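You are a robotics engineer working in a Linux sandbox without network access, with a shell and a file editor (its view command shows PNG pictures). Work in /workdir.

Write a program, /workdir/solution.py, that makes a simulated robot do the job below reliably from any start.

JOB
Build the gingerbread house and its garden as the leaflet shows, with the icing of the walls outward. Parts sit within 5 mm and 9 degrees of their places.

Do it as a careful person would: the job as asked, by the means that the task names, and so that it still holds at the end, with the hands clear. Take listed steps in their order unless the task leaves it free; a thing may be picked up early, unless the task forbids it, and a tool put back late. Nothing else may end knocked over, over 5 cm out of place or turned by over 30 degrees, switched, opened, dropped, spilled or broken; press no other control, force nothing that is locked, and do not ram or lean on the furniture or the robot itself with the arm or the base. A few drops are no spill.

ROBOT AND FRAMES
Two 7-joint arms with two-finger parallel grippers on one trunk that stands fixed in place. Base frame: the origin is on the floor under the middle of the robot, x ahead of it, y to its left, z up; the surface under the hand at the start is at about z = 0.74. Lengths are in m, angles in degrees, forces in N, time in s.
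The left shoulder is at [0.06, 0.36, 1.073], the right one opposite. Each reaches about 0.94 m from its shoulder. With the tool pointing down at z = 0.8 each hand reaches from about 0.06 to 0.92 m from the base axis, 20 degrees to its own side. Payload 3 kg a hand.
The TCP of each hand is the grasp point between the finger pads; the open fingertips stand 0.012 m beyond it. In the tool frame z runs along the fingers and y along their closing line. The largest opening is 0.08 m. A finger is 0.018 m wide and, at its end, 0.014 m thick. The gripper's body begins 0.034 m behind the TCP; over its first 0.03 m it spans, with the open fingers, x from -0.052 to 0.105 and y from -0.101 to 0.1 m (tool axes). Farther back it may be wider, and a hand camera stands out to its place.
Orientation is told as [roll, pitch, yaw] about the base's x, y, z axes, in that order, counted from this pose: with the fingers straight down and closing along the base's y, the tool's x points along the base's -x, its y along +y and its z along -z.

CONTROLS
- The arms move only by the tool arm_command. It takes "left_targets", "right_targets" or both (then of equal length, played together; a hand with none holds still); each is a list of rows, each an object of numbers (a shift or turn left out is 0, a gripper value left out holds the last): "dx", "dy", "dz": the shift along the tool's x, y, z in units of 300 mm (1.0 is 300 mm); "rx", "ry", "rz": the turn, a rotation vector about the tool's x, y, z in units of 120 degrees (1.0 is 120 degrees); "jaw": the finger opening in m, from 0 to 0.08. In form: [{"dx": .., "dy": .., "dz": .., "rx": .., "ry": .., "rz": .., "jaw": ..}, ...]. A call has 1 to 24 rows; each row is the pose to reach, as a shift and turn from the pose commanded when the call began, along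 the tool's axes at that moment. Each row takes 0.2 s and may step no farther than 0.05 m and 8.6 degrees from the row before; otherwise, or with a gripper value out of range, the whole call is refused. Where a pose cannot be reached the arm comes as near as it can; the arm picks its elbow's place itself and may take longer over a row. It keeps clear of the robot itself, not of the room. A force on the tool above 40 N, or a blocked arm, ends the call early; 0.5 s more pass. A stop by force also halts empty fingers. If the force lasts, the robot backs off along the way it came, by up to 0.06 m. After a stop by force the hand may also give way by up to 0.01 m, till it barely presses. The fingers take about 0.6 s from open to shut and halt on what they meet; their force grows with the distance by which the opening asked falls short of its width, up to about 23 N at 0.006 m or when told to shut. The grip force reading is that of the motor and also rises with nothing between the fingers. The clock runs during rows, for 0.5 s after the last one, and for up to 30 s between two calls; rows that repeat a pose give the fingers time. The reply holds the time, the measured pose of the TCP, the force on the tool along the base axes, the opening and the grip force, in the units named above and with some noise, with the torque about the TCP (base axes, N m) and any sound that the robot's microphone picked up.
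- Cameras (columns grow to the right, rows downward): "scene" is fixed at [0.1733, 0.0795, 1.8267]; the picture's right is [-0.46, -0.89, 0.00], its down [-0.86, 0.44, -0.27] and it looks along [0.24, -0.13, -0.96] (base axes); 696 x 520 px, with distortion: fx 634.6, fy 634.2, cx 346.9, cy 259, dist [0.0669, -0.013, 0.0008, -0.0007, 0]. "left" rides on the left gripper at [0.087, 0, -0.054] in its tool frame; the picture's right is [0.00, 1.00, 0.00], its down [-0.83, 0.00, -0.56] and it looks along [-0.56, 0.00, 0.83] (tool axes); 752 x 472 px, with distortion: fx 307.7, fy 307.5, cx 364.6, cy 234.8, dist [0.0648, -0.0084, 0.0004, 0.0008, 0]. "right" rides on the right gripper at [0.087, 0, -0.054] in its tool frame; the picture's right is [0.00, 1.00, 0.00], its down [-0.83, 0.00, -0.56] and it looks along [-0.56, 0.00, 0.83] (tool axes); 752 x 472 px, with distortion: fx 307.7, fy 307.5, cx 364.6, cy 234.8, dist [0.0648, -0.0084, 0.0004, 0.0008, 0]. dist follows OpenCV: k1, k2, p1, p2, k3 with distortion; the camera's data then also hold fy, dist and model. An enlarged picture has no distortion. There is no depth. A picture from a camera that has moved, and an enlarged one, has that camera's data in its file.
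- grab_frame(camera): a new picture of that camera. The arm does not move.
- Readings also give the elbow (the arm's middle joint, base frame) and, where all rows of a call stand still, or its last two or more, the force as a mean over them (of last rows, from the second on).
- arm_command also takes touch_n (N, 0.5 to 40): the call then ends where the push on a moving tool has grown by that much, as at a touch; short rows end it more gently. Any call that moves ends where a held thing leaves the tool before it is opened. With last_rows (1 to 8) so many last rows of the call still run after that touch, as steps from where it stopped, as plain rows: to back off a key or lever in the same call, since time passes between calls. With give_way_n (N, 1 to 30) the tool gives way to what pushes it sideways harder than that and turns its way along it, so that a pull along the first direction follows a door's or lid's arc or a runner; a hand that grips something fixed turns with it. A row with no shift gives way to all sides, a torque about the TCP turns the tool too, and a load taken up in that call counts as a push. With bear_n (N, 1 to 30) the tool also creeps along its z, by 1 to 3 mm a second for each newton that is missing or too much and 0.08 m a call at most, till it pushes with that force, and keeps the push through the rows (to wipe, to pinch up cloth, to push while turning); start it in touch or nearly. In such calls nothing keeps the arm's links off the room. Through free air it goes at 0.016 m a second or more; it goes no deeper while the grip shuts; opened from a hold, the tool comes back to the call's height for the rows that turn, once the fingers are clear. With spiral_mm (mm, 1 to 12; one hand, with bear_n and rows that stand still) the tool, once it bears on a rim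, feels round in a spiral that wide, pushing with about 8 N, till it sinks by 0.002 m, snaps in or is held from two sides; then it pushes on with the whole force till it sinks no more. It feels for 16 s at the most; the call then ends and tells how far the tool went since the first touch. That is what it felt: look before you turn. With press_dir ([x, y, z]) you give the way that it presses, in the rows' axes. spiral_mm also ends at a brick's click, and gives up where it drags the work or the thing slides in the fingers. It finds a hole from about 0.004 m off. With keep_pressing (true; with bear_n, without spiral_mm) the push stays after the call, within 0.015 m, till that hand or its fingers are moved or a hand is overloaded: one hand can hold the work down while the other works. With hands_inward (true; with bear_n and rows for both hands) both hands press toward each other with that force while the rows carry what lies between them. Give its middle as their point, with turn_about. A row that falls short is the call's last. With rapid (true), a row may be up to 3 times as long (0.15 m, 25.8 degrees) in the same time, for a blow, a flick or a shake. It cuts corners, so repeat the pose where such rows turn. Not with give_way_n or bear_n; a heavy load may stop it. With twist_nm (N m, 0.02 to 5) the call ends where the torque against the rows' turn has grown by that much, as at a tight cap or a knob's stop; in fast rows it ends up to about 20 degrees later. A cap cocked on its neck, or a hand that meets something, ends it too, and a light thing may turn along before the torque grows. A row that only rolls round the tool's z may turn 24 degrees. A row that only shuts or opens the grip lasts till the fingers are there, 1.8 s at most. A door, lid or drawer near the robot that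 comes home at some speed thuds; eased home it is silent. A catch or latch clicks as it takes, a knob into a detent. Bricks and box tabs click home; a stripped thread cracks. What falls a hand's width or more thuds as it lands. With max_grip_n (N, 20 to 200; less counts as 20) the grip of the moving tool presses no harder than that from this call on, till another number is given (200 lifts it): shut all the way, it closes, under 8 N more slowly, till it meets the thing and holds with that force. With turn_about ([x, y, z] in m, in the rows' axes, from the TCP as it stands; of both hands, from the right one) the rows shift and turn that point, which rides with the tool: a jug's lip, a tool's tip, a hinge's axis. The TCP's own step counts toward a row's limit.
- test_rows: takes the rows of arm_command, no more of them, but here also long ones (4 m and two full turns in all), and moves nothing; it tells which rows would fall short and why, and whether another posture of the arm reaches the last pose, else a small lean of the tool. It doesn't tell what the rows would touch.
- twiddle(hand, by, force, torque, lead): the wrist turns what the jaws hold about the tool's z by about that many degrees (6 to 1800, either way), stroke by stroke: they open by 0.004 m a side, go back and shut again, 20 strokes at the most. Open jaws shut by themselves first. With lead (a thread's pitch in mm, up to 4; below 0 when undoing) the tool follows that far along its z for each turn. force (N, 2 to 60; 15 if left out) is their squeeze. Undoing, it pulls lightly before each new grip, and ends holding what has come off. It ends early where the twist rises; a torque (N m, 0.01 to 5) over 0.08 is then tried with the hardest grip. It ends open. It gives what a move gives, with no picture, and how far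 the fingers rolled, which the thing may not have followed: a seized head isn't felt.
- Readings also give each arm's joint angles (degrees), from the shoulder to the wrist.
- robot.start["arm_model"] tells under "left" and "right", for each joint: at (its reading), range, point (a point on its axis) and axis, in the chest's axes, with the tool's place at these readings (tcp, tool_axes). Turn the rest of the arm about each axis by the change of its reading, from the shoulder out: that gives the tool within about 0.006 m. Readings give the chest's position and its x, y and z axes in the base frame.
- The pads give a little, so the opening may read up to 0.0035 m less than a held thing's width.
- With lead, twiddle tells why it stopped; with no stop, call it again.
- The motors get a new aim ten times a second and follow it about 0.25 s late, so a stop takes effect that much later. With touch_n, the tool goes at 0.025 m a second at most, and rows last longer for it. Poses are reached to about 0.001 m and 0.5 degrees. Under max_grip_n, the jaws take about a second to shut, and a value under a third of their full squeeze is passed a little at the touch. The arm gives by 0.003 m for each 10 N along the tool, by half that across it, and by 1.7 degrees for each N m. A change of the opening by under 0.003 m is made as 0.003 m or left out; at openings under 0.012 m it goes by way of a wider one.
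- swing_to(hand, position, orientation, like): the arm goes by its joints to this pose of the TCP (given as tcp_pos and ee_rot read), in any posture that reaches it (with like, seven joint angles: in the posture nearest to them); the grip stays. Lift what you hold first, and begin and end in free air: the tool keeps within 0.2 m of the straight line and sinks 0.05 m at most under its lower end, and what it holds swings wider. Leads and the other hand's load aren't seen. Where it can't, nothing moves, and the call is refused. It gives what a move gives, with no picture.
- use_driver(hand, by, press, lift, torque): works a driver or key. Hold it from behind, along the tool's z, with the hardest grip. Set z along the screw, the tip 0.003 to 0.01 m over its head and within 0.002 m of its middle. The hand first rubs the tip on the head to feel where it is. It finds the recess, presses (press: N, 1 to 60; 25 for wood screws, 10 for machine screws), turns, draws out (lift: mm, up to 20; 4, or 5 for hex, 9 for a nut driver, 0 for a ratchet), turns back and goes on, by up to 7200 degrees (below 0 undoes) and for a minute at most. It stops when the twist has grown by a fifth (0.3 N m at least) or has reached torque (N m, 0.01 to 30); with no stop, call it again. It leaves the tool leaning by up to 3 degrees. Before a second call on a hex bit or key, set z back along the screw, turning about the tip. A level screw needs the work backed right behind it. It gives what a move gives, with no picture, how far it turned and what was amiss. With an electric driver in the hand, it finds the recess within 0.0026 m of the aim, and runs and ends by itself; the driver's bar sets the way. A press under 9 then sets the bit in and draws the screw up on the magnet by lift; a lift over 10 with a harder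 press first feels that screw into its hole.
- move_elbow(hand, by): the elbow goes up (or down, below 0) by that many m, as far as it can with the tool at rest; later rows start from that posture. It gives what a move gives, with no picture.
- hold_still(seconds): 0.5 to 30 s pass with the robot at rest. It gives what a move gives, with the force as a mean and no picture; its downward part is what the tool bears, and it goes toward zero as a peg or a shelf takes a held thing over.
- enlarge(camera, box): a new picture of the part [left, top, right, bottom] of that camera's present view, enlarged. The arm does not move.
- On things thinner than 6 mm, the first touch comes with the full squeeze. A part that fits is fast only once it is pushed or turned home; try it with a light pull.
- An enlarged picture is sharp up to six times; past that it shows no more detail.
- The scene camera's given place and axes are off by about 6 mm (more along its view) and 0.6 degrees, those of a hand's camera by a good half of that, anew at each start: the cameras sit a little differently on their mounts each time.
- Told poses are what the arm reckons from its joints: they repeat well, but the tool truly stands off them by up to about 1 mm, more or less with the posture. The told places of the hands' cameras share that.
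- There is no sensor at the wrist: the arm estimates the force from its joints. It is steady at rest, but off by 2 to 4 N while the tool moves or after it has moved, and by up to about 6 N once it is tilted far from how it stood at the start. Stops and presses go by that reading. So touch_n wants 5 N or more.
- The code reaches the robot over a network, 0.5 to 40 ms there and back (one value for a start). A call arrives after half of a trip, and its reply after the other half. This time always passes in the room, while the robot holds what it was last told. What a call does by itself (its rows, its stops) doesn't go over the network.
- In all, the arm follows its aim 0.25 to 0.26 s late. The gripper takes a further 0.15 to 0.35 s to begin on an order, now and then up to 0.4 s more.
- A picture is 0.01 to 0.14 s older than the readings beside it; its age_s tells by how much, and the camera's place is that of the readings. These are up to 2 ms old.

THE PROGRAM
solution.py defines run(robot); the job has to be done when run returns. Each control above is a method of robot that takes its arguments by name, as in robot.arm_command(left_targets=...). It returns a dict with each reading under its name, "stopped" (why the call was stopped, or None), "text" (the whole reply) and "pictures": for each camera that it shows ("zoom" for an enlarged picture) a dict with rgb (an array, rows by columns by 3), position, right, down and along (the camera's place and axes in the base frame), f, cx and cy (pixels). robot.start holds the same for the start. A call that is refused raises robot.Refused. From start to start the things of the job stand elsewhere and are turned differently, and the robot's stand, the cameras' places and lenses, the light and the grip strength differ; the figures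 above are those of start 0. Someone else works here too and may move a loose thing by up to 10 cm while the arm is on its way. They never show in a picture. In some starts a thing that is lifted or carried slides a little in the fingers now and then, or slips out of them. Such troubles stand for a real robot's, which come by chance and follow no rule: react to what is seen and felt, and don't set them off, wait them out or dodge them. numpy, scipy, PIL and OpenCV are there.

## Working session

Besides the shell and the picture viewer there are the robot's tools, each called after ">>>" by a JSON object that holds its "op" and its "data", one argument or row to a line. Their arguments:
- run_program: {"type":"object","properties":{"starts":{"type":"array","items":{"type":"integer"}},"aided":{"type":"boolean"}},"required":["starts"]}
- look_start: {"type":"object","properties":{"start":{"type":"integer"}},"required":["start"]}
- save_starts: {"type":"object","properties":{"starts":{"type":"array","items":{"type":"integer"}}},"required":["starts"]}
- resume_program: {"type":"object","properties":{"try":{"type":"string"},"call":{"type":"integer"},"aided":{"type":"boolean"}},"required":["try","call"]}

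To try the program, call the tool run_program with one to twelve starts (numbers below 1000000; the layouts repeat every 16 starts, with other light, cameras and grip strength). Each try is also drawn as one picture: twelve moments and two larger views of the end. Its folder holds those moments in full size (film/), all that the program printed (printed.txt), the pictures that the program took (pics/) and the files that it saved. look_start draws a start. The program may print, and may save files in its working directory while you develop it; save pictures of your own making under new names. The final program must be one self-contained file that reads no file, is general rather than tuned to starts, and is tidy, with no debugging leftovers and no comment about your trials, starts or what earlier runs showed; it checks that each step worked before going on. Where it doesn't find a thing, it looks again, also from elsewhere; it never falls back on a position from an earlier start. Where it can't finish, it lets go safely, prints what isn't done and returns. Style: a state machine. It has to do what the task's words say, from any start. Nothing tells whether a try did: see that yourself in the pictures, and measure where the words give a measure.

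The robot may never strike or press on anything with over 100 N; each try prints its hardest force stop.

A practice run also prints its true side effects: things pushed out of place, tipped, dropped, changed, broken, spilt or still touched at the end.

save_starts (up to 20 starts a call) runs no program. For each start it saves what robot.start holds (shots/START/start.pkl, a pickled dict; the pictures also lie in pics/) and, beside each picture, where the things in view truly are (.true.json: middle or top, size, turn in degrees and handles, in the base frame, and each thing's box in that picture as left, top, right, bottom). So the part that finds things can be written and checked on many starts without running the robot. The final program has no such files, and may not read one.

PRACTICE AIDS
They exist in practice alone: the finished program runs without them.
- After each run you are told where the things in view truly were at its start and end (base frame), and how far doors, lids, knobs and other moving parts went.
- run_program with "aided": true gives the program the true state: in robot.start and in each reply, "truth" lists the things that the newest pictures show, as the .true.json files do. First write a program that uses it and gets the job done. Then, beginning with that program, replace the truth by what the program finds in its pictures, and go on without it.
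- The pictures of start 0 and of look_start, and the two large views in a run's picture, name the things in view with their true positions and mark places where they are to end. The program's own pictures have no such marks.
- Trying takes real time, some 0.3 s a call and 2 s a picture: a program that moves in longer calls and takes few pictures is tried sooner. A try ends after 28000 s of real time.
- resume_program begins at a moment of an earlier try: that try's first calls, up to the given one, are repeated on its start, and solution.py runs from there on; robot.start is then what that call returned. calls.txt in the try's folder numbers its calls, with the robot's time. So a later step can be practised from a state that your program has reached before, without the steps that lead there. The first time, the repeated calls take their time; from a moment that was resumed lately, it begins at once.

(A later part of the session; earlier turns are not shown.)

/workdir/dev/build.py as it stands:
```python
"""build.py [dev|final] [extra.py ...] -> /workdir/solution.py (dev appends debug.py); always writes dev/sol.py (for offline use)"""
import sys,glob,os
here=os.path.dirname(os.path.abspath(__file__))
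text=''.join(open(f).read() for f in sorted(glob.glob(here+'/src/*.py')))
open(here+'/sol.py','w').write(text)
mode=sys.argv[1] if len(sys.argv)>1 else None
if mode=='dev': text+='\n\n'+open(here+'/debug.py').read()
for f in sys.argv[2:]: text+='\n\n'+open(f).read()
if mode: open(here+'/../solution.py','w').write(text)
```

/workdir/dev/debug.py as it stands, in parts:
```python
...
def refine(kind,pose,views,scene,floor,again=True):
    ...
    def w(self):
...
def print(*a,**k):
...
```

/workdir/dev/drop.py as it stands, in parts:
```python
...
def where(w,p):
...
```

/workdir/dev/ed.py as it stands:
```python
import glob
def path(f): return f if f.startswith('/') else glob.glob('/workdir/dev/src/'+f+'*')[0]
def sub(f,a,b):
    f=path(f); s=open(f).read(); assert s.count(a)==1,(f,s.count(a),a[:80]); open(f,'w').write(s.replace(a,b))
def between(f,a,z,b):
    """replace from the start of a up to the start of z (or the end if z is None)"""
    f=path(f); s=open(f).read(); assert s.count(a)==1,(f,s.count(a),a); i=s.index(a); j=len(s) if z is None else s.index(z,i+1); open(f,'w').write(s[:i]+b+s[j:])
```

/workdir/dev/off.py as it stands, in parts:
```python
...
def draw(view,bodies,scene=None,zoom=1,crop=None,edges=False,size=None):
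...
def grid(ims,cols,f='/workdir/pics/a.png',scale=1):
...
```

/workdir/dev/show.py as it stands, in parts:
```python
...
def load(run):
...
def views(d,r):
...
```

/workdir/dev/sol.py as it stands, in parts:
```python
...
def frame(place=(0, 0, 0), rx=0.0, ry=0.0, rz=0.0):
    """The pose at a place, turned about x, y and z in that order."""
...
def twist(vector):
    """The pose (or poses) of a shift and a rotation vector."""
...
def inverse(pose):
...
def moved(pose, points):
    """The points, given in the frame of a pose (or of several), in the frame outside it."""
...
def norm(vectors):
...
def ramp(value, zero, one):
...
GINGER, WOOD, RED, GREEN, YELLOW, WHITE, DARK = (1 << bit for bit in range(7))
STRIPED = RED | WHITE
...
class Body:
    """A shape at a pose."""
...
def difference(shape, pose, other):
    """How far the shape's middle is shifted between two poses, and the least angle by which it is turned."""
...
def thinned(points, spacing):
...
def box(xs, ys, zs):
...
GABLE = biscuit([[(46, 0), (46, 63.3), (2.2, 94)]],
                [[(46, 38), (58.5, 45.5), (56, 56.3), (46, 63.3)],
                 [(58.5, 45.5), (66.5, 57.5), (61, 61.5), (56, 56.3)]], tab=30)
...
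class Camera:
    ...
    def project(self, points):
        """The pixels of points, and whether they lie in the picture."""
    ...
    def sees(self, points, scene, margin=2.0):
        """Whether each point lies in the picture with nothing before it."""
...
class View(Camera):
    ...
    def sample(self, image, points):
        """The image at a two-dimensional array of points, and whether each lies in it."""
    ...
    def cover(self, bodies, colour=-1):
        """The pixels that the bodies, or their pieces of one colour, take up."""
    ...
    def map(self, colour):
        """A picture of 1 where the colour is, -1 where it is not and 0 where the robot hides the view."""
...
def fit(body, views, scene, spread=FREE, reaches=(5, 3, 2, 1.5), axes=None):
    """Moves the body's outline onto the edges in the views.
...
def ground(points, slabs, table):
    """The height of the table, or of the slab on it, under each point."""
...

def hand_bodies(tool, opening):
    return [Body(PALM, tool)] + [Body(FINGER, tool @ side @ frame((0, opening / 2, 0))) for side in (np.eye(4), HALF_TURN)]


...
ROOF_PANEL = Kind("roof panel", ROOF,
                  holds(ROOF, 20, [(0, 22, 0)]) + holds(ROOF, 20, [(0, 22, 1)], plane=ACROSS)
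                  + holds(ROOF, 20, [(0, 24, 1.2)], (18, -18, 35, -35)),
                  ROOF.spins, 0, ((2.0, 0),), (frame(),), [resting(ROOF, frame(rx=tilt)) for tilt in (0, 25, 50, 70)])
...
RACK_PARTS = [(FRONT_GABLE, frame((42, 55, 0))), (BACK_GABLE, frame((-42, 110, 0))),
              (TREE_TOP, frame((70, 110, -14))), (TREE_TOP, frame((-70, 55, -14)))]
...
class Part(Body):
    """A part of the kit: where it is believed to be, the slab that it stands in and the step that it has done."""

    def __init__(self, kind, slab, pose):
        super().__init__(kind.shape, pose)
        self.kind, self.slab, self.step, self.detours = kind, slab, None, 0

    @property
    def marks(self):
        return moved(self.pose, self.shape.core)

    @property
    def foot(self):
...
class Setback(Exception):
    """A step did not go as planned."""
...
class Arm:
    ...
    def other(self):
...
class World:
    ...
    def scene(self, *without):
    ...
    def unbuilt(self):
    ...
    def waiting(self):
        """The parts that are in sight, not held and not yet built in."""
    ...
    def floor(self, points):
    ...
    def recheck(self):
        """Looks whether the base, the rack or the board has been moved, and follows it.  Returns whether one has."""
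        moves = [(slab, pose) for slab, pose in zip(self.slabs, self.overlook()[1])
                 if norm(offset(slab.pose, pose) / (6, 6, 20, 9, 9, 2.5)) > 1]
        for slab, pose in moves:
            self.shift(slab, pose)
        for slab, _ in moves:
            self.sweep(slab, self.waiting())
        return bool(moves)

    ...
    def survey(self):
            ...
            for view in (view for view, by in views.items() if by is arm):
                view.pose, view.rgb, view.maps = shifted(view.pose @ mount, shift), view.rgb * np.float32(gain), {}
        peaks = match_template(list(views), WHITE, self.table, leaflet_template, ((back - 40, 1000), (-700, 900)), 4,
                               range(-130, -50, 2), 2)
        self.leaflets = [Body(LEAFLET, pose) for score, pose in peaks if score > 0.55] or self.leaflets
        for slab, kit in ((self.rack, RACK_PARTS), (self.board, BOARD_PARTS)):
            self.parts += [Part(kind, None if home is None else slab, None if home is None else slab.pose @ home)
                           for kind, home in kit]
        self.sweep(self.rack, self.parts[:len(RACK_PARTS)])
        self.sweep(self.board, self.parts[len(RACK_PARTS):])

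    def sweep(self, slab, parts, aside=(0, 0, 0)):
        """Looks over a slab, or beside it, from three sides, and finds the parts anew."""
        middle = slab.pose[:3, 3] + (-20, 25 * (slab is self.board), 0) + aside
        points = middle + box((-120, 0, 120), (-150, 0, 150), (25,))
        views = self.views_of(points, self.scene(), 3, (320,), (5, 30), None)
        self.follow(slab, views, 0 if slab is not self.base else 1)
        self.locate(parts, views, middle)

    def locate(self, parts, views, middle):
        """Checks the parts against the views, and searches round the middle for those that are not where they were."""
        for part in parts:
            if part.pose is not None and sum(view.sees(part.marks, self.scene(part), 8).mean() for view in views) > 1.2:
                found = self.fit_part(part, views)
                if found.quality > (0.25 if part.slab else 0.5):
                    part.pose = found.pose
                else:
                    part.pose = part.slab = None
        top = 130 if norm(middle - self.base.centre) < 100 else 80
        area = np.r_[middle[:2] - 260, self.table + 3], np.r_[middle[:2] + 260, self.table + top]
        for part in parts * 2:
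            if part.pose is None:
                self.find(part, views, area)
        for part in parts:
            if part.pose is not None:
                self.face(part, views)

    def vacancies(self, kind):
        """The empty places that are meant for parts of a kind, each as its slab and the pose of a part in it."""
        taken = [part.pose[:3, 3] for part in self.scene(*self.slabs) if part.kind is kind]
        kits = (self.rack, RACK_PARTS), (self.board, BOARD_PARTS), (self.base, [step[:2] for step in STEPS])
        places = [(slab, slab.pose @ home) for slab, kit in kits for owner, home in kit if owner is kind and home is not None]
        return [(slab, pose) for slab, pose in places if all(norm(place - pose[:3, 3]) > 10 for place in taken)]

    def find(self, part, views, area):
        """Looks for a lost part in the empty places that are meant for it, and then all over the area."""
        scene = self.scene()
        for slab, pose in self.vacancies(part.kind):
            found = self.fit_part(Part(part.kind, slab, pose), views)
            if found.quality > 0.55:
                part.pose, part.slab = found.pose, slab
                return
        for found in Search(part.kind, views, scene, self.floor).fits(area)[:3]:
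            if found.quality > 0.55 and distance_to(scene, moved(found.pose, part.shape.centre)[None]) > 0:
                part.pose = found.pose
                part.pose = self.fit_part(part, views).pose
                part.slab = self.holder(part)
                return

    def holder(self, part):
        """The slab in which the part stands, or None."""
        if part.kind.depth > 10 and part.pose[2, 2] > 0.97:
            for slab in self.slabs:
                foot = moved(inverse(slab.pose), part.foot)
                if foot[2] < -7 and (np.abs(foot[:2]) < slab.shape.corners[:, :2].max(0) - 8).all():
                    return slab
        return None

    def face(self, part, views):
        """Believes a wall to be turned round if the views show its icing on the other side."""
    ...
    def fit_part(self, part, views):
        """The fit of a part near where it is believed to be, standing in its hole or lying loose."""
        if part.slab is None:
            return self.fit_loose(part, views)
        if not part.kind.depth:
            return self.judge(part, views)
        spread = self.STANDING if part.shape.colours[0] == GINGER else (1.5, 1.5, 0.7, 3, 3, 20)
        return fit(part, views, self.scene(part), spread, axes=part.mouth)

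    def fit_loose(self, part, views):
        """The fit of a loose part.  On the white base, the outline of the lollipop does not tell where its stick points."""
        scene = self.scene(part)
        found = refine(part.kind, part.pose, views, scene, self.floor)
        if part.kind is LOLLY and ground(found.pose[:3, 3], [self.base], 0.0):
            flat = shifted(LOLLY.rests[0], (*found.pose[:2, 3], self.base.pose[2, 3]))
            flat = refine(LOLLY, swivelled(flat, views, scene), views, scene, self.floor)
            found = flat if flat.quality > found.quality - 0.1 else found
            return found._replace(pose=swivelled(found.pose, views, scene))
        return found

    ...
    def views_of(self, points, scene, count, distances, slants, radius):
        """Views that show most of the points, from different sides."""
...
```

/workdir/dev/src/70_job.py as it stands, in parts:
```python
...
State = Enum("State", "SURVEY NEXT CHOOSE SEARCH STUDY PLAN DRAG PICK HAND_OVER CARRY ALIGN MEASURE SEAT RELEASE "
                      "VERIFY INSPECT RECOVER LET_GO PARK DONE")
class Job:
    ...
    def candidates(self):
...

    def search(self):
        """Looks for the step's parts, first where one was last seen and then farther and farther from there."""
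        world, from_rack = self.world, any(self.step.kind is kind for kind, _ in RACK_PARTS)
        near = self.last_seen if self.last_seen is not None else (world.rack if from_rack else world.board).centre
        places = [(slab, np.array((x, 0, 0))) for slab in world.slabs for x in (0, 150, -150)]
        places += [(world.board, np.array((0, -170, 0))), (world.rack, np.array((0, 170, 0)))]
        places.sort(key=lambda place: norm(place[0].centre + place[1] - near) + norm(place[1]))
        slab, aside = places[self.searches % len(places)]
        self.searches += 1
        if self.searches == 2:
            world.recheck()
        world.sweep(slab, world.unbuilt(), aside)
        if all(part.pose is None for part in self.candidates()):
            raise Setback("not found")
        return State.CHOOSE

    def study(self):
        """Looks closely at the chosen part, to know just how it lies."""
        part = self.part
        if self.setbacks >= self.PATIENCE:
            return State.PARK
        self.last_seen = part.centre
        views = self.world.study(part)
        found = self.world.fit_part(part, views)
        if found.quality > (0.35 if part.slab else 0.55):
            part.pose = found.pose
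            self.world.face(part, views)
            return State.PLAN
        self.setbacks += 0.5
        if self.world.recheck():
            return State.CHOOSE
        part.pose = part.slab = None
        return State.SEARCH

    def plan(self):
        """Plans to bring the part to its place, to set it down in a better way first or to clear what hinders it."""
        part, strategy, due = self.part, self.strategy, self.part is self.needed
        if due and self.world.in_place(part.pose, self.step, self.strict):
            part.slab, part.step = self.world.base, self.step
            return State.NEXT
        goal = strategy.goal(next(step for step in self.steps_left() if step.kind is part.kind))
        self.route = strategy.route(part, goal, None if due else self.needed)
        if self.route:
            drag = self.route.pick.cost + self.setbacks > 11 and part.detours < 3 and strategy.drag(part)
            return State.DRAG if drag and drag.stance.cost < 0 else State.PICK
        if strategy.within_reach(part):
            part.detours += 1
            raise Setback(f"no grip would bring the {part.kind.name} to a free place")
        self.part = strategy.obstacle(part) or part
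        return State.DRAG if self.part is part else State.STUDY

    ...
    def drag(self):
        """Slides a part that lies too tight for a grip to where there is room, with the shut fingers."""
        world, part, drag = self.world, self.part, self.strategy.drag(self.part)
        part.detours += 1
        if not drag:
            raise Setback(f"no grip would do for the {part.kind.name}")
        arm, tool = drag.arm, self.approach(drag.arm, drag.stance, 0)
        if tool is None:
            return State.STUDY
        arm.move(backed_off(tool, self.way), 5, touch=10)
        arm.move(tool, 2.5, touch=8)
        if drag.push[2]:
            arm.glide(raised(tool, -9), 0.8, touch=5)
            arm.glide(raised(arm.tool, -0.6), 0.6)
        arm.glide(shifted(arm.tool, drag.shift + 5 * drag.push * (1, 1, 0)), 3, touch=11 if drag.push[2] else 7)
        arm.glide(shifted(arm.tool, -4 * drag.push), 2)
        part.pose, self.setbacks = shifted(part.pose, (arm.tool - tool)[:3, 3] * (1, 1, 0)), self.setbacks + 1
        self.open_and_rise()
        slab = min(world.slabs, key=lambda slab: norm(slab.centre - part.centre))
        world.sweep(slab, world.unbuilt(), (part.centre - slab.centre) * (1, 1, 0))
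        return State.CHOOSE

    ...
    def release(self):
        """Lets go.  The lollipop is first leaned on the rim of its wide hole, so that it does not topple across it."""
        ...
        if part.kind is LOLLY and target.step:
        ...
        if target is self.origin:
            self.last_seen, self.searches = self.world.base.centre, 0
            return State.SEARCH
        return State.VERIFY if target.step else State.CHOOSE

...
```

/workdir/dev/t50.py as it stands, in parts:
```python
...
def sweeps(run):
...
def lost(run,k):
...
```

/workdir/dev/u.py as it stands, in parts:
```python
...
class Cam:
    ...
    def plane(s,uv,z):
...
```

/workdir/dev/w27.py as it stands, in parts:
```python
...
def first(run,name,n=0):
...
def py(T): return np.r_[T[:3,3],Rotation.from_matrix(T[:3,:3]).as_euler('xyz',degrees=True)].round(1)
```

View /workdir/pics/a.png

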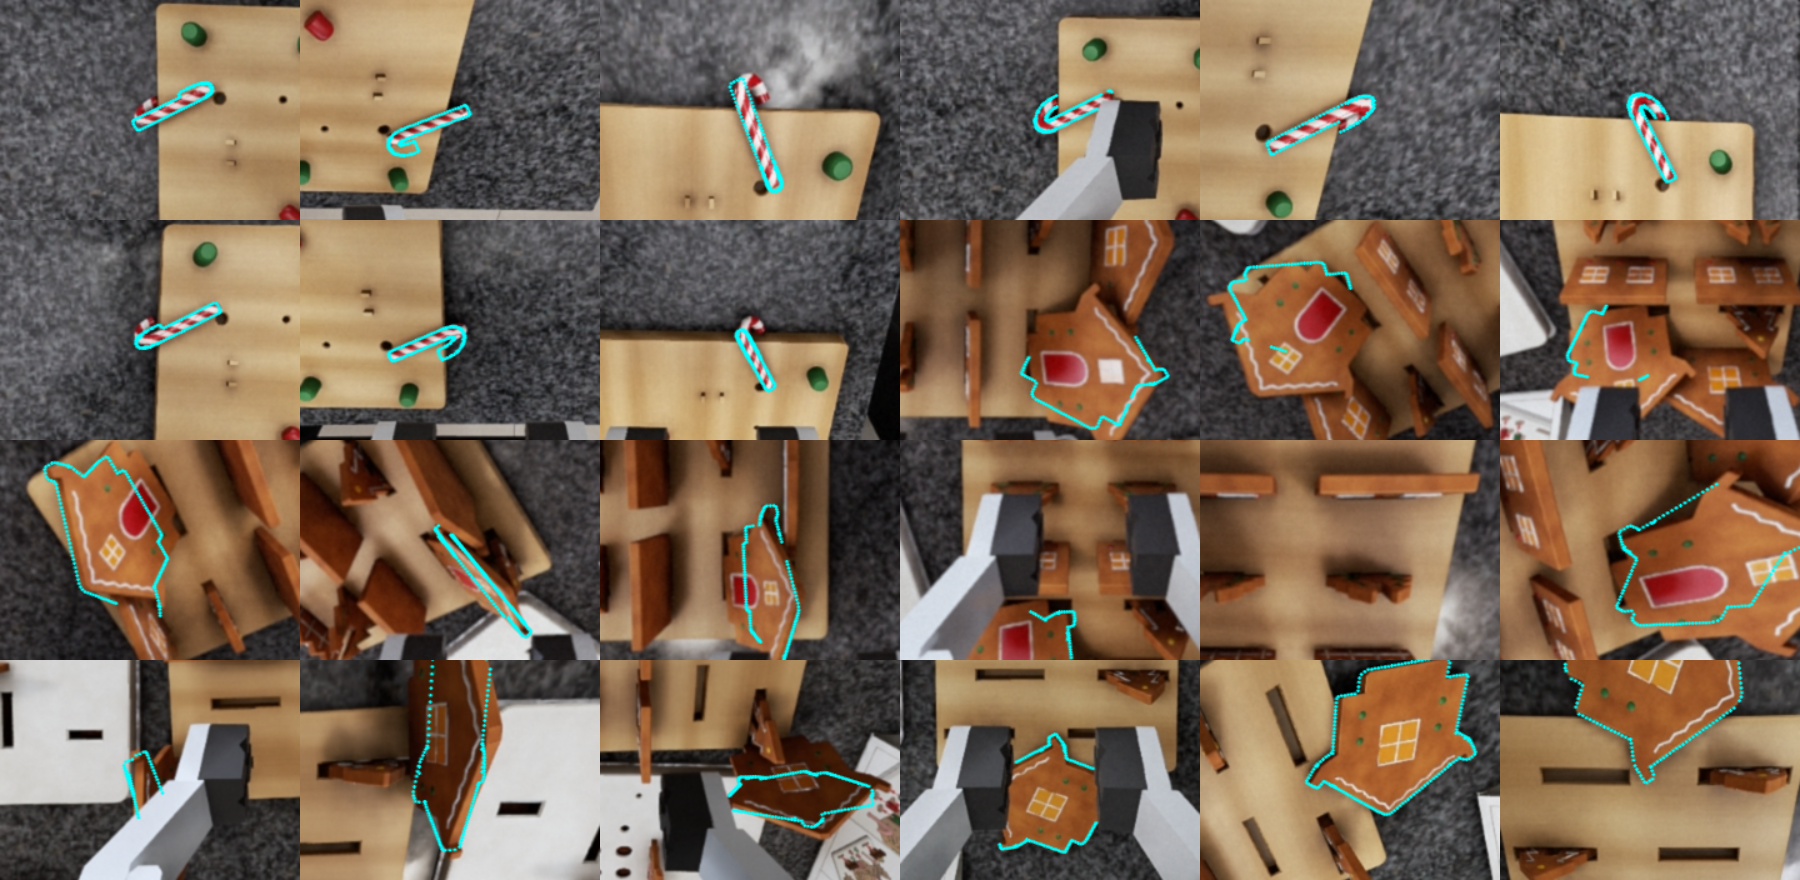

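```bash
cd /workdir/dev; export OMP_NUM_THREADS=1 OPENBLAS_NUM_THREADS=1; cat > src/35_search.py <<'EOF'


class Search:
    """Looks for a loose thing in views of a scene, by where some of its colours agree in all of the views."""

    TURNS = twist(np.c_[np.zeros((8000, 3)), Rotation.random(8000, 0).as_rotvec(degrees=True)])

    def __init__(self, kind, colours, views, scene, floor):
        self.shape, self.views, self.scene, self.floor = kind.shape, views, scene, floor
        self.random, self.mark = np.random.default_rng(0), colours[0]
        self.marked = self.shape.core[self.shape.core_colour == self.mark]
        self.maps = {colour: [self.unexplained(view, colour) for view in views] for colour in colours}
        self.anchor = frame(-self.marked.mean(0))
        self.rests = np.array([frame(rz=yaw) @ rest for rest in kind.rests for yaw in range(0, 360, 10)]) @ inverse(self.anchor)
        self.rests[:, :2, 3] = 0

    def unexplained(self, view, colour):
        """The view's map of a colour with stripes and icing closed, and with 0 where known things may have that colour."""
        colour = RED if colour == STRIPED else colour
        image = view.map(colour)
        if self.mark == STRIPED or colour == GINGER:
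            width = int(view.focus[0] / (45 if colour == GINGER else 30)) | 1
            image = cv2.morphologyEx(image, cv2.MORPH_CLOSE, cv2.getStructuringElement(cv2.MORPH_ELLIPSE, (width, width)))
        if colour == GINGER:
            image = np.where(ndimage.binary_fill_holes(image > 0), np.maximum(image, view.map(RED | YELLOW | WHITE)), image)
        return image * ~view.cover(self.scene, colour | GINGER * (colour in (RED, GREEN)))

    def seeds(self, area, count):
        """Points in the area, a pair of corners, where something of the thing's colour seems to be."""
        step, size = 4.0, norm(self.marked - self.marked.mean(0)).max()
        xs, ys, zs = (np.arange(low, high, step) for low, high in zip(*area))
        points = np.stack(np.meshgrid(zs, ys, xs, indexing="ij")[::-1], -1)
        votes = sum(np.maximum(view.sample(image, points.reshape(-1, len(xs), 3))[0], -0.5)
                    for view, image in zip(self.views, self.maps[self.mark])).reshape(points.shape[:3])
        votes = ndimage.gaussian_filter(np.maximum(votes - 0.8, 0) * (points[..., 2] > self.floor(points[0])),
                                        min(size / 3, 9) / step)
        seeds = []
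        while len(seeds) < count and votes.max() > 0.03:
            seeds.append(points.reshape(-1, 3)[np.argmax(votes)])
            votes[norm(points - seeds[-1]) < min(1.3 * size, 30)] = 0
        return seeds

    def agreement(self, poses, weights):
        """For each pose of the thing's middle: how well it would lie within its colours, and above the ground."""
        total = 0.0
        for colour, images in self.maps.items():
            points = moved(poses.reshape(-1, 4, 4) @ self.anchor, self.shape.core[self.shape.core_colour == colour])
            values = sum(weight * view.sample(image, points)[0]
                         for view, image, weight in zip(self.views, images, weights) if weight) / weights.sum()
            total += (values - 2 * ramp(self.floor(points) - points[..., 2], 0, 8)).mean(1) / len(self.maps)
        return total.reshape(poses.shape[:-2])

    def distinct(self, poses, count, turn):
        """The numbers of the first of the poses that differ from each other."""
        kept = []
        for k, pose in enumerate(poses):
            if len(kept) < count and all(norm(np.divide(difference(self.shape, pose, poses[j]), (12, turn))) > 1 for j in kept):
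                kept.append(k)
        return kept

    def climb(self, poses, weights, resting):
        """From some of the best of these poses, climbs to better agreement; a resting thing only slides and spins."""
        poses = poses[np.argsort(-self.agreement(poses, weights))[:100]]
        poses = poses[self.distinct(poses @ self.anchor, 4 if resting or self.shape.radius < 20 else 16, 30)]
        upright = np.abs(poses[:, 2, :3])
        spreads = np.r_[np.ptp(self.marked, axis=0) / 9 + 2, 11, 11, 11] * np.where(resting, np.c_[1 - upright, upright], 1)
        for _ in range(12):
            steps = self.random.normal(size=(len(poses), 90, 6)) * spreads[:, None]
            best = np.argsort(-self.agreement(poses[:, None] @ twist(steps.reshape(-1, 6)).reshape(-1, 90, 4, 4), weights))
            steps = np.take_along_axis(steps, best[:, :12, None], 1)
            poses, spreads = poses @ twist(steps.mean(1)), 0.4 * spreads + 0.6 * np.sqrt((steps ** 2).mean(1))
        return zip(self.agreement(poses, weights) + 0.15 * resting, poses @ self.anchor)

    def guesses(self, seed):
        """Some different poses near the seed that agree well with the views, each after its score."""
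        weights = np.array([view.sees(seed + box((-5, 5), (-5, 5), (3,)), self.scene, 8).mean() for view in self.views])
        if np.count_nonzero(weights) < 2:
            return []
        spots = self.random.choice(self.marked, len(self.TURNS)) - self.marked.mean(0)
        return [*self.climb(frame(seed) @ self.TURNS @ twist(np.c_[-0.7 * spots, 0 * spots]), weights, False),
                *self.climb(frame((*seed[:2], self.floor(seed[None])[0])) @ self.rests, weights, True)]

    def fits(self, seeds):
        """The fits of the shape near the seeds that reach into nothing else, the best first."""
        guesses = sorted((guess for seed in seeds for guess in self.guesses(seed)), key=lambda guess: -guess[0])
        guesses = [guess for guess in guesses if guess[0] > max(0.1, guesses[0][0] - 0.4)]
        fits = [(guesses[k][0], fit(Body(self.shape, guesses[k][1]), self.views, self.scene, reaches=(6, 4, 2.5, 1.5)))
                for k in self.distinct([pose for _, pose in guesses], 14, 18)]
        return [found for _, found in sorted(fits, key=lambda pair: -pair[1].quality - 0.5 * pair[0])
                if sunk_share(self.scene, moved(found.pose, self.shape.core)) < 0.25]
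EOF
python - <<'EOF'
from ed import *
sub('40','''def hand_bodies(''','''def sunk_share(bodies, points):
    """The share of the points that lie well inside the bodies."""
    return np.any([(moved(inverse(body.pose), points) @ planes[:, :3].T + planes[:, 3]).max(1) < -2
                   for body in bodies for planes in body.shape.planes], 0).mean()


def hand_bodies(''')
EOF
python build.py; cat > t62.py <<'EOF'
from t50 import *
ims=[]
for run,step,ns in (('043_start33',13,(0,1,2)),('043_start40',0,(0,2,3)),('043_start38',1,(0,)),('043_start42',1,(0,)),('043_start35',None,(0,1))):
   d,R=load(run)
   if step is None: step=[R['rec'][k]['step'] for k in sweeps(run)][-1]
   ks=[k for k in sweeps(run) if R['rec'][k]['step']==step]
   for n in ns:
    j,vs,kind,mid=lost(run,ks[n]); w=j.world; t=time.time(); sc=w.scene()
    area=np.r_[mid[:2]-260,w.table+3],np.r_[mid[:2]+260,w.table+80]
    S=Search(kind,[kind.shape.colours[-1]],vs,sc,w.floor); seeds=S.seeds(area,6); F=S.fits(seeds)
    print(run,ks[n],kind.name,[(round(float(f.quality),2),py(f.pose).round().astype(int).tolist()) for f in F[:3]],round(time.time()-t))
    for v in vs[:3]:
        im=draw(v,[Body(kind.shape,f.pose) for f in F[:1]],sc); s=im.shape[1]/v.size[0]; c=v.project(seeds[0] if seeds else mid)[0]; c=(np.clip(c,(120,88),v.size-(120,88))*s).astype(int); a,b=int(120*s),int(88*s)
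        ims.append(cv2.resize(im[max(c[1]-b,0):c[1]+b,max(c[0]-a,0):c[0]+a],(260,190)))
grid(ims,6)
EOF
python t62.py
```

```text
Traceback (most recent call last):
  File "/workdir/dev/t62.py", line 10, in <module>
    S=Search(kind,[kind.shape.colours[-1]],vs,sc,w.floor); seeds=S.seeds(area,6); F=S.fits(seeds)
                                                                 ~~~~~~~^^^^^^^^
  File "/workdir/dev/sol.py", line 656, in seeds
    votes = ndimage.gaussian_filter(np.maximum(votes - 0.8, 0) * (points[..., 2] > self.floor(points[0])),
                                                                                   ~~~~~~~~~~^^^^^^^^^^^
  File "/workdir/dev/sol.py", line 1533, in floor
    return ground(points, self.slabs, self.table)
           ^^^^^^
NameError: name 'ground' is not defined. Did you mean: 'round'?
```

```bash
cd /workdir/dev; export OMP_NUM_THREADS=1 OPENBLAS_NUM_THREADS=1; python - <<'EOF'
old=open('src_bak11/35_search.py').read(); head=old[:old.index('class Search')]; print(head)
new=open('src/35_search.py').read(); open('src/35_search.py','w').write(head+new[new.index('class Search'):])
EOF
python build.py; python t62.py
```

```text
def ground(points, slabs, table):
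    """The height of the table, or of the slab on it, under each point."""
    height = np.full(points.shape[:-1], table)
    for body in slabs:
        local = moved(inverse(body.pose), points)
        height[(np.abs(local[..., :2]) < body.shape.pieces[0][:, :2].max(0)).all(-1)] = body.pose[2, 3]
    return height



043_start33 595 candy cane [(0.73, [364, -342, 763, -91, 52, -155]), (0.53, [387, -392, 759, 37, 70, 151]), (0.51, [360, -335, 763, 126, -86, -10])] 5
043_start33 610 candy cane [(0.82, [364, -343, 763, -91, 53, -155]), (0.81, [364, -343, 763, -91, 53, -155]), (0.67, [364, -343, 763, -91, 66, -154])] 5
043_start33 624 candy cane [(0.86, [364, -342, 764, -91, 53, -154]), (0.76, [364, -341, 763, -86, 57, -150]), (0.6, [365, -343, 762, -82, -78, -162])] 4
043_start40 68 front gable [(0.27, [675, 230, 763, 92, -1, 153]), (0.23, [718, 242, 772, -85, -8, 47]), (0.22, [723, 282, 765, 87, -8, -60])] 6
043_start40 116 front gable [(0.72, [650, 261, 768, -40, -7, -85]), (0.41, [660, 297, 792, 67, -50, 36]), (0.4, [693, 250, 832, 138, 32, -110])] 6
043_start40 135 front gable [(0.31, [726, 278, 761, -88, 1, 118]), (0.34, [662, 300, 769, -23, -15, 166]), (0.3, [656, 242, 766, 86, 2, 98])] 4
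043_start38 189 back gable [(0.35, [707, 188, 835, -137, -40, 162]), (0.35, [638, 172, 828, 97, -53, 91]), (0.3, [710, 179, 814, -75, -58, 88])] 6
043_start42 128 back gable [(0.9, [684, 352, 752, 85, 12, -24]), (0.88, [684, 352, 752, -85, -12, 157]), (0.33, [675, 285, 754, 78, -28, -166])] 6
043_start35 167 roof panel [(0.96, [506, -169, 762, 179, 13, -95]), (0.96, [506, -169, 762, 179, 13, -95]), (0.8, [506, -167, 755, 1, -13, 85])] 5
043_start35 187 roof panel [(0.99, [506, -167, 764, 179, 8, -94]), (0.99, [506, -167, 764, 179, 8, -94]), (0.84, [506, -166, 757, -1, 8, -94])] 5
```

```bash
cd /workdir/dev; export OMP_NUM_THREADS=1 OPENBLAS_NUM_THREADS=1; cat > t63.py <<'EOF'
from t50 import *
T=frame((650, 261, 768), -40, -7, -85); ims=[]
for k in (68,116,135):
    j,vs,kind,mid=lost('043_start40',k); w=j.world; sc=w.scene()
    area=np.r_[mid[:2]-260,w.table+3],np.r_[mid[:2]+260,w.table+80]
    S=Search(kind,[GINGER],vs,sc,w.floor); seeds=S.seeds(area,6); f=fit(Body(GABLE,T),vs,sc)
    print(k,'true q',round(f.quality,2),(f.pose@inverse(S.anchor))[:3,3].round(),'sunk',sunk_share(sc,moved(f.pose,GABLE.core)))
    for s in seeds:
        wt=np.array([v.sees(s + box((-5, 5), (-5, 5), (3,)), sc, 8).mean() for v in vs]); G=sorted(S.guesses(s),key=lambda g:-g[0])
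        print('  ',s.round(),wt,'true',wt.any() and S.agreement((f.pose@inverse(S.anchor))[None],wt).round(2),[(round(float(g),2),np.round(difference(GABLE,p,f.pose)).astype(int).tolist()) for g,p in G[:4]])
    for v,m in zip(vs,S.maps[GINGER]):
        im=np.uint8(127+127*m)[...,None].repeat(3,2)
        for u in v.project(moved(f.pose,GABLE.core))[0]: cv2.circle(im,tuple(u.astype(int)),1,(0,0,255),-1)
        ims.append(im)
grid(ims,3,scale=.6)
EOF
python t63.py
```

```text
68 true q 0.79 [677. 267. 798.] sunk 0.010752688172043012
   [655. 293. 775.] [1. 1. 1.] true [0.54] [(0.67, [41, 76]), (0.66, [41, 134]), (0.66, [41, 75]), (0.66, [23, 77])]
   [687. 297. 775.] [1. 1. 1.] true [0.54] [(0.67, [23, 79]), (0.66, [24, 150]), (0.65, [23, 77]), (0.65, [42, 128])]
   [647. 261. 775.] [1. 1. 1.] true [0.54] [(0.67, [29, 108]), (0.67, [29, 108]), (0.66, [40, 134]), (0.65, [30, 107])]
   [651. 293. 807.] [1. 1. 1.] true [0.54] [(0.67, [42, 75]), (0.66, [40, 134]), (0.66, [23, 78]), (0.66, [24, 151])]
   [659. 233. 771.] [1. 1. 1.] true [0.54] [(0.66, [40, 134]), (0.63, [41, 132]), (0.63, [28, 84]), (0.62, [42, 52])]
   [635. 265. 803.] [1. 1. 1.] true [0.54] [(0.67, [41, 74]), (0.66, [29, 107]), (0.65, [30, 108]), (0.65, [31, 108])]
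116 true q 0.71 [675. 266. 797.] sunk 0.010752688172043012
   [667. 293. 787.] [1. 1. 1.] true [0.76] [(0.79, [10, 133]), (0.78, [9, 133]), (0.78, [10, 134]), (0.77, [10, 132])]
   [687. 237. 779.] [1. 1. 1.] true [0.76] [(0.78, [8, 136]), (0.78, [5, 145]), (0.76, [8, 72]), (0.76, [7, 74])]
   [687. 245. 811.] [1. 1. 1.] true [0.76] [(0.82, [5, 6]), (0.8, [6, 72]), (0.8, [7, 72]), (0.78, [9, 134])]
   [659. 265. 775.] [1. 1. 1.] true [0.76] [(0.81, [3, 4]), (0.8, [7, 72]), (0.79, [7, 9]), (0.78, [9, 134])]
   [675. 293. 819.] [1. 1. 1.] true [0.76] [(0.8, [6, 7]), (0.79, [10, 133]), (0.78, [10, 135]), (0.78, [9, 133])]
   [699. 265. 791.] [1. 1. 1.] true [0.76] [(0.72, [20, 43]), (0.72, [18, 28]), (0.7, [22, 48]), (0.69, [17, 66])]
135 true q 0.76 [675. 267. 800.] sunk 0.0
   [651. 293. 779.] [1. 0. 1.] true [0.45] [(0.68, [44, 132]), (0.68, [46, 71]), (0.68, [46, 71]), (0.67, [46, 71])]
   [635. 297. 807.] [1. 0. 1.] true [0.45] [(0.69, [43, 132]), (0.68, [46, 71]), (0.68, [46, 71]), (0.67, [23, 75])]
   [679. 289. 767.] [0.5 0.  1. ] true [0.56] [(0.79, [45, 132]), (0.78, [46, 132]), (0.76, [20, 73]), (0.74, [53, 51])]
   [663. 313. 799.] [0. 0. 1.] true [0.79] []
   [607. 297. 819.] [1.  0.5 1. ] true [0.36] [(0.57, [46, 71]), (0.57, [43, 132]), (0.53, [51, 58]), (0.52, [52, 137])]
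   [639. 269. 795.] [0. 0. 1.] true [0.79] []
```

View /workdir/pics/a.png

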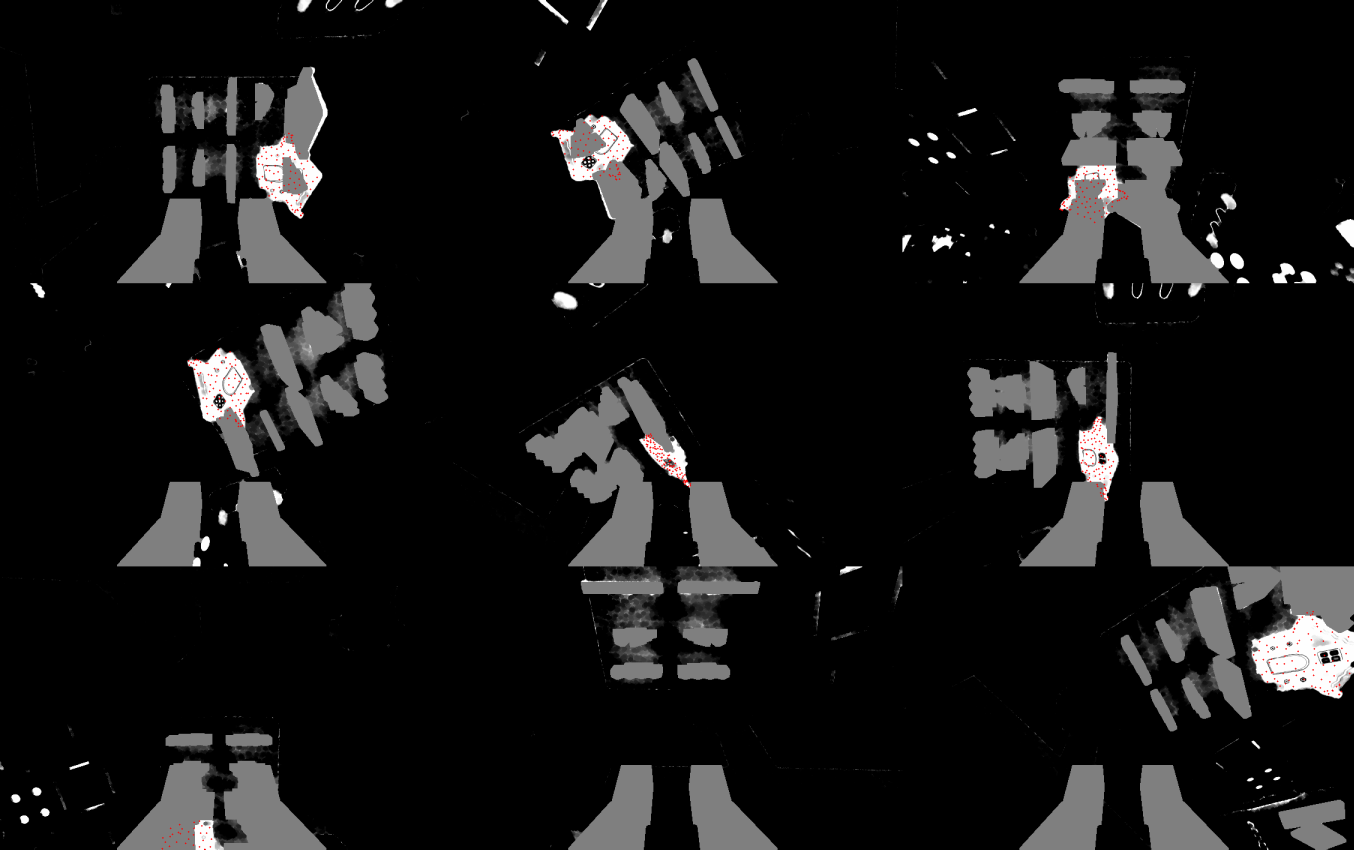

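```bash
cd /workdir/dev; export OMP_NUM_THREADS=1 OPENBLAS_NUM_THREADS=1; python - <<'EOF'
from ed import *
sub('35','''            values = sum(weight * view.sample(image, points)[0]
                         for view, image, weight in zip(self.views, images, weights) if weight) / weights.sum()
            total += (values - 2 * ramp(self.floor(points) - points[..., 2], 0, 8)).mean(1) / len(self.maps)''',
'''            values = sum(weight * np.interp(view.sample(image, points)[0], (-1, 0, 1), (-1.7, 0.55, 1))
                         for view, image, weight in zip(self.views, images, weights) if weight) / weights.sum()
            total += (values - 2.5 * ramp(self.floor(points) - points[..., 2], 0, 8)).mean(1) / len(self.maps)''')
sub('35','+ 0.15 * resting','+ 0.08 * resting')
sub('35','max(0.1, guesses[0][0] - 0.4)]','max(0, guesses[0][0] - 0.5)]')
between('65','    def locate(self, parts, views, middle):','    def vacancies','''    def locate(self, parts, views, middle, reach=260):
        """Checks the parts against the views, and searches round the middle for those that are not where they were."""
        def shown(part):
            return sum(view.sees(part.marks, self.scene(part), 8).mean() for view in views) > 1.2

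        missed = {}
        for part in parts:
            if part.pose is not None and shown(part):
                found = self.fit_part(part, views)
                if found.quality > (0.25 if part.slab else 0.5):
                    part.pose = found.pose
                else:
                    missed[part], part.pose, part.slab = Part(part.kind, part.slab, part.pose), None, None
        for part in parts * 2:
            if part.pose is None:
                self.find(part, views, middle, reach)
        for part in parts:
            if part.pose is not None:
                self.face(part, views)
            elif part in missed and not shown(missed[part]):
                part.pose, part.slab = missed[part].pose, missed[part].slab

    def pry(self, part):
        """Looks closely at the spot where there was a trace of a lost part."""
        spot, radius = part.trace, part.shape.radius
        points = spot + box((-radius, 0, radius), (-radius, 0, radius), (8,))
        self.locate([part], self.views_of(points, self.scene(), 3, (230, 290), (12, 30, 48), radius + 60), spot, radius + 30)

''')
between('65','    def find(self, part, views, area):','    def holder','''    def find(self, part, views, middle, reach):
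        """Looks for a lost part in the empty places that are meant for it, and then all round the middle."""
        for slab, pose in self.vacancies(part.kind):
            found = self.fit_part(Part(part.kind, slab, pose), views)
            if found.quality > 0.55:
                part.pose, part.slab = found.pose, slab
                return
        if (found := self.discover(part, views, middle, reach)) and found.quality > 0.55:
            part.pose = found.pose
            part.slab = self.holder(part)

    def discover(self, part, views, middle, reach):
        """The best fit of a loose part anywhere round the middle, or None.  A roof panel may lie on its red knob."""
        top = 130 if norm((middle - self.base.centre)[:2]) < 130 else 90
        area = np.r_[middle[:2] - reach, self.table + 3], np.r_[middle[:2] + reach, self.table + top]
        colours, fits, part.trace = list(dict.fromkeys(part.shape.colours)), [], None
        for choice in [colours] + [[GINGER]] * (part.kind is ROOF_PANEL):
            if not any(found.quality > 0.7 for found in fits):
                search = Search(part.kind, choice, views, self.scene(part), self.floor)
                seeds = search.seeds(area, 6)
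                part.trace = seeds[0] if seeds else part.trace
                fits += search.fits(seeds)[:1]
        best = max(fits, key=lambda found: found.quality, default=None)
        return best and self.fit_loose(part, views, best.pose)

''')
sub('65','return self.fit_loose(part, views)','return self.fit_loose(part, views, part.pose)')
sub('65','def fit_loose(self, part, views):','def fit_loose(self, part, views, pose):')
sub('65','"""The fit of a loose part.  On the white base, the outline of the lollipop does not tell where its stick points."""','"""The fit of a loose part near a pose.  On the white base, the lollipop\'s stick has no outline to go by."""')
sub('65','found = refine(part.kind, part.pose, views, scene, self.floor)','found = refine(part.kind, pose, views, scene, self.floor)')
sub('40','''        self.kind, self.slab, self.step, self.detours = kind, slab, None, 0''','''        self.kind, self.slab, self.step, self.trace, self.detours = kind, slab, None, None, 0''')
sub('40','''    """A part of the kit: where it is believed to be, the slab that it stands in and the step that it has done."""''','''    """A part of the kit: where it is believed to be, the slab that it stands in and the step that it has done.

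    While it is lost, its trace is where something of its colour was last seen.
    """''')
between('70','    def search(self):','    def plan(self):','''    def search(self):
        """Looks for the step's parts, first where one was last seen and then farther and farther from there."""
        world, from_rack = self.world, any(self.step.kind is kind for kind, _ in RACK_PARTS)
        near = self.last_seen if self.last_seen is not None else (world.rack if from_rack else world.board).centre
        places = [slab.centre + (x, 0, 0) for slab in world.slabs for x in (0, 150, -150)]
        places += [world.board.centre + (0, -170, 0), world.rack.centre + (0, 170, 0)]
        places = [near, *sorted(places, key=lambda place: norm((place - near)[:2]) + 150 * (norm((place - near)[:2]) < 70))]
        self.searches += 1
        if self.searches == 2:
            world.recheck()
        world.sweep(places[(self.searches - 1) % len(places)], world.unbuilt())
        for part in self.candidates():
            if part.pose is None and part.trace is not None:
                world.pry(part)
        if all(part.pose is None for part in self.candidates()):
            raise Setback("not found")
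        return State.CHOOSE

    def study(self):
        """Looks closely at the chosen part, to know just how it lies."""
        world, part = self.world, self.part
        if self.setbacks >= self.PATIENCE:
            return State.PARK
        self.last_seen = part.centre
        views = world.study(part)
        found = world.fit_part(part, views)
        if found.quality < 0.7 and not part.slab:
            other = world.discover(part, views, part.centre, part.shape.radius)
            found = other if other and other.quality > found.quality + 0.1 else found
        if found.quality > (0.35 if part.slab else 0.55):
            part.pose = found.pose
            world.face(part, views)
            return State.PLAN
        self.setbacks += 0.5
        if world.recheck():
            return State.CHOOSE
        part.pose = part.slab = None
        return State.SEARCH

''')
sub('70','''        slab = min(world.slabs, key=lambda slab: norm(slab.centre - part.centre))
        world.sweep(slab, world.unbuilt(), (part.centre - slab.centre) * (1, 1, 0))
''','''        world.sweep(part.centre, world.unbuilt())
''')
between('65','    def sweep(self','        points = middle + box((-120','''    def sweep(self, place, parts):
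        """Looks over a place from three sides, and finds the slab that is nearest to it and the parts anew."""
        slab = min(self.slabs, key=lambda slab: norm(slab.centre - place))
        middle = np.r_[place[:2], slab.pose[2, 3]] + (-20, 25 * (slab is self.board), 0)
''')
sub('65','self.sweep(slab, self.waiting())','self.sweep(slab.centre, self.waiting())')
sub('65','self.sweep(self.rack, ','self.sweep(self.rack.centre, ')
sub('65','self.sweep(self.board, ','self.sweep(self.board.centre, ')
sub('70','''            self.last_seen, self.searches = self.world.base.centre, 0
''','''            self.last_seen, self.searches = part.centre, 0
''')
EOF
python build.py; python t62.py; grep -n "sweep\|Search\|find" debug.py t36.py | head; grep -n "target is self.origin" -B3 -A4 src/70_job.py
```

```text
043_start33 595 candy cane [(0.73, [364, -342, 763, -91, 52, -155]), (0.55, [387, -391, 761, 34, 74, 150]), (0.54, [385, -385, 761, -85, -87, 21])] 5
043_start33 610 candy cane [(0.81, [364, -343, 763, -91, 53, -155]), (0.83, [364, -343, 763, -92, 53, -155]), (0.67, [364, -343, 763, -91, 65, -155])] 5
043_start33 624 candy cane [(0.86, [364, -342, 764, -91, 53, -154]), (0.71, [364, -341, 762, -70, 68, -136]), (0.87, [364, -342, 764, -92, 53, -155])] 4
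043_start40 68 front gable [(0.35, [651, 261, 766, 84, -2, 106]), (0.31, [677, 230, 760, 87, -5, 154]), (0.23, [730, 241, 763, -90, 4, 47])] 7
043_start40 116 front gable [(0.72, [650, 261, 768, -40, -7, -85]), (0.41, [693, 248, 832, -138, -32, 69]), (0.33, [662, 298, 792, 67, -52, 36])] 6
043_start40 135 front gable [(0.33, [726, 280, 758, 87, 3, -60]), (0.32, [684, 268, 839, 161, -31, 165]), (0.31, [669, 229, 784, -103, 19, -37])] 5
043_start38 189 back gable [(0.37, [708, 187, 834, -137, -40, 162]), (0.31, [711, 176, 805, -63, -52, 74]), (0.35, [644, 183, 845, -141, 34, -133])] 7
043_start42 128 back gable [(0.91, [684, 352, 752, -85, -12, 156]), (0.88, [684, 352, 752, 84, 14, -24]), (0.4, [676, 282, 754, -81, 18, 9])] 6
043_start35 167 roof panel [(0.96, [506, -169, 762, 179, 13, -95]), (0.96, [506, -169, 762, 179, 13, -95]), (0.8, [506, -167, 755, 1, -13, 85])] 5
043_start35 187 roof panel [(0.99, [506, -167, 764, 179, 9, -94]), (0.99, [506, -167, 764, 179, 8, -94]), (0.84, [506, -166, 757, -1, 8, -94])] 5
373-            arm.glide(shifted(arm.tool, 3.3 * unit(np.cross(arm.tool[:3, 1], UP))), 1.2)
374-        part.pose, part.slab, part.detours = self.seat_pose, target.slab, part.detours + (not target.step)
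375-        self.open_and_rise()
376:        if target is self.origin:
377-            self.last_seen, self.searches = part.centre, 0
378-            return State.SEARCH
379-        return State.VERIFY if target.step else State.CHOOSE
380-
```

```bash
cd /workdir/dev; export OMP_NUM_THREADS=1 OPENBLAS_NUM_THREADS=1; python - <<'EOF'
from ed import *
sub('70','''            self.last_seen, self.searches = part.centre, 0
''','''            self.last_seen, self.searches = self.world.base.centre, 0
''')
sub('70','''        part.pose = part.slab = None
        return State.SEARCH''','''        part.pose, part.slab, self.searches = None, None, 0
        return State.SEARCH''')
EOF
python build.py; python t63.py | head -8
```

```text
68 true q 0.79 [677. 267. 798.] sunk 0.010752688172043012
   [655. 293. 775.] [1. 1. 1.] true [0.77] [(0.81, [25, 96]), (0.8, [31, 118]), (0.8, [41, 76]), (0.8, [23, 78])]
   [687. 297. 775.] [1. 1. 1.] true [0.77] [(0.81, [44, 51]), (0.81, [27, 103]), (0.81, [25, 96]), (0.8, [27, 108])]
   [647. 261. 775.] [1. 1. 1.] true [0.77] [(0.81, [27, 103]), (0.81, [26, 103]), (0.8, [29, 115]), (0.8, [26, 94])]
   [651. 293. 807.] [1. 1. 1.] true [0.77] [(0.81, [28, 111]), (0.8, [27, 109]), (0.8, [32, 112]), (0.8, [33, 115])]
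   [659. 233. 771.] [1. 1. 1.] true [0.77] [(0.81, [24, 124]), (0.8, [25, 79]), (0.8, [24, 78]), (0.8, [25, 112])]
   [635. 265. 803.] [1. 1. 1.] true [0.77] [(0.81, [26, 95]), (0.81, [27, 103]), (0.8, [25, 79]), (0.8, [29, 103])]
116 true q 0.71 [675. 266. 797.] sunk 0.010752688172043012
```

```bash
cd /workdir/dev; export OMP_NUM_THREADS=1 OPENBLAS_NUM_THREADS=1; python - <<'EOF'
from ed import *
sub('35','''        self.rests[:, :2, 3] = 0
''','''        self.rests[:, :2, 3] = 0
        self.halo = self.round_plate() if self.mark == GINGER else None

    def round_plate(self):
        """Points a little outside the edge of a plate, in its plane."""
        low, high = self.marked.min(0), self.marked.max(0)
        thin = np.argmin(high - low) == np.arange(3)
        points = np.where(thin, (low + high) / 2, self.random.uniform(low - 12, high + 12, (2000, 3)))
        gaps = np.min([(points @ planes[:, :3].T + planes[:, 3]).max(1) for planes in self.shape.planes], 0)
        return thinned(points[(gaps > 5) & (gaps < 8)], 12)
''')
between('35','    def agreement','    def distinct','''    def agreement(self, poses, weights):
        """For each pose of the thing's middle: how well it would lie within its colours, and above the ground."""
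        def seen(colour, points, worths):
            return sum(weight * np.interp(view.sample(image, points)[0], (-1, 0, 1), worths)
                       for view, image, weight in zip(self.views, self.maps[colour], weights) if weight) / weights.sum()

        total, flat = 0.0, poses.reshape(-1, 4, 4) @ self.anchor
        for colour in self.maps:
            points = moved(flat, self.shape.core[self.shape.core_colour == colour])
            sunk = ramp(self.floor(points) - points[..., 2], 0, 8)
            total += (seen(colour, points, (-1.7, 0.55, 1)) - 2.5 * sunk).mean(1) / len(self.maps)
        if self.halo is not None:
            total += seen(GINGER, moved(flat, self.halo), (0.1, 0, -0.6)).mean(1)
        return total.reshape(poses.shape[:-2])

''')
EOF
python build.py; python t63.py | head -4; python t62.py
```

```text
68 true q 0.79 [677. 267. 798.] sunk 0.010752688172043012
   [655. 293. 775.] [1. 1. 1.] true [0.81] [(0.83, [4, 1]), (0.82, [1, 3]), (0.8, [4, 12]), (0.76, [3, 19])]
   [687. 297. 775.] [1. 1. 1.] true [0.81] [(0.74, [10, 40]), (0.7, [42, 51]), (0.7, [42, 51]), (0.7, [22, 31])]
   [647. 261. 775.] [1. 1. 1.] true [0.81] [(0.71, [20, 20]), (0.66, [40, 75]), (0.64, [39, 107]), (0.64, [26, 135])]
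043_start33 595 candy cane [(0.73, [364, -342, 763, -91, 52, -155]), (0.55, [387, -391, 761, 34, 74, 150]), (0.54, [385, -385, 761, -85, -87, 21])] 6
043_start33 610 candy cane [(0.81, [364, -343, 763, -91, 53, -155]), (0.83, [364, -343, 763, -92, 53, -155]), (0.67, [364, -343, 763, -91, 65, -155])] 6
043_start33 624 candy cane [(0.86, [364, -342, 764, -91, 53, -154]), (0.71, [364, -341, 762, -70, 68, -136]), (0.87, [364, -342, 764, -92, 53, -155])] 5
043_start40 68 front gable [(0.79, [652, 261, 768, -40, -7, -84]), (0.77, [650, 261, 770, 40, 5, 98]), (0.57, [650, 260, 768, -61, -10, -85])] 9
043_start40 116 front gable [(0.71, [650, 261, 768, 40, 7, 95]), (0.47, [695, 292, 813, -128, 28, 118]), (0.38, [693, 249, 819, 132, 28, -114])] 9
043_start40 135 front gable [(0.74, [650, 261, 769, -40, -7, -84]), (0.53, [635, 289, 794, 65, 51, 56]), (0.48, [640, 281, 785, -64, -44, -116])] 6
043_start38 189 back gable [(0.92, [681, 176, 770, 0, 0, 13]), (0.92, [681, 176, 770, 0, 0, -167]), (0.45, [704, 172, 830, -177, -41, -176])] 9
043_start42 128 back gable [(0.91, [684, 352, 752, 85, 12, -24]), (0.91, [684, 352, 752, 85, 12, -24]), (0.88, [684, 352, 752, 85, 13, -23])] 8
043_start35 167 roof panel [(0.96, [506, -169, 762, 179, 13, -95]), (0.96, [506, -169, 762, 179, 13, -95]), (0.96, [506, -169, 762, -179, -13, 85])] 7
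043_start35 187 roof panel [(0.99, [506, -167, 764, -179, -9, 86]), (0.99, [506, -167, 764, -179, -9, 86]), (0.99, [506, -167, 764, -179, -8, 85])] 7
```

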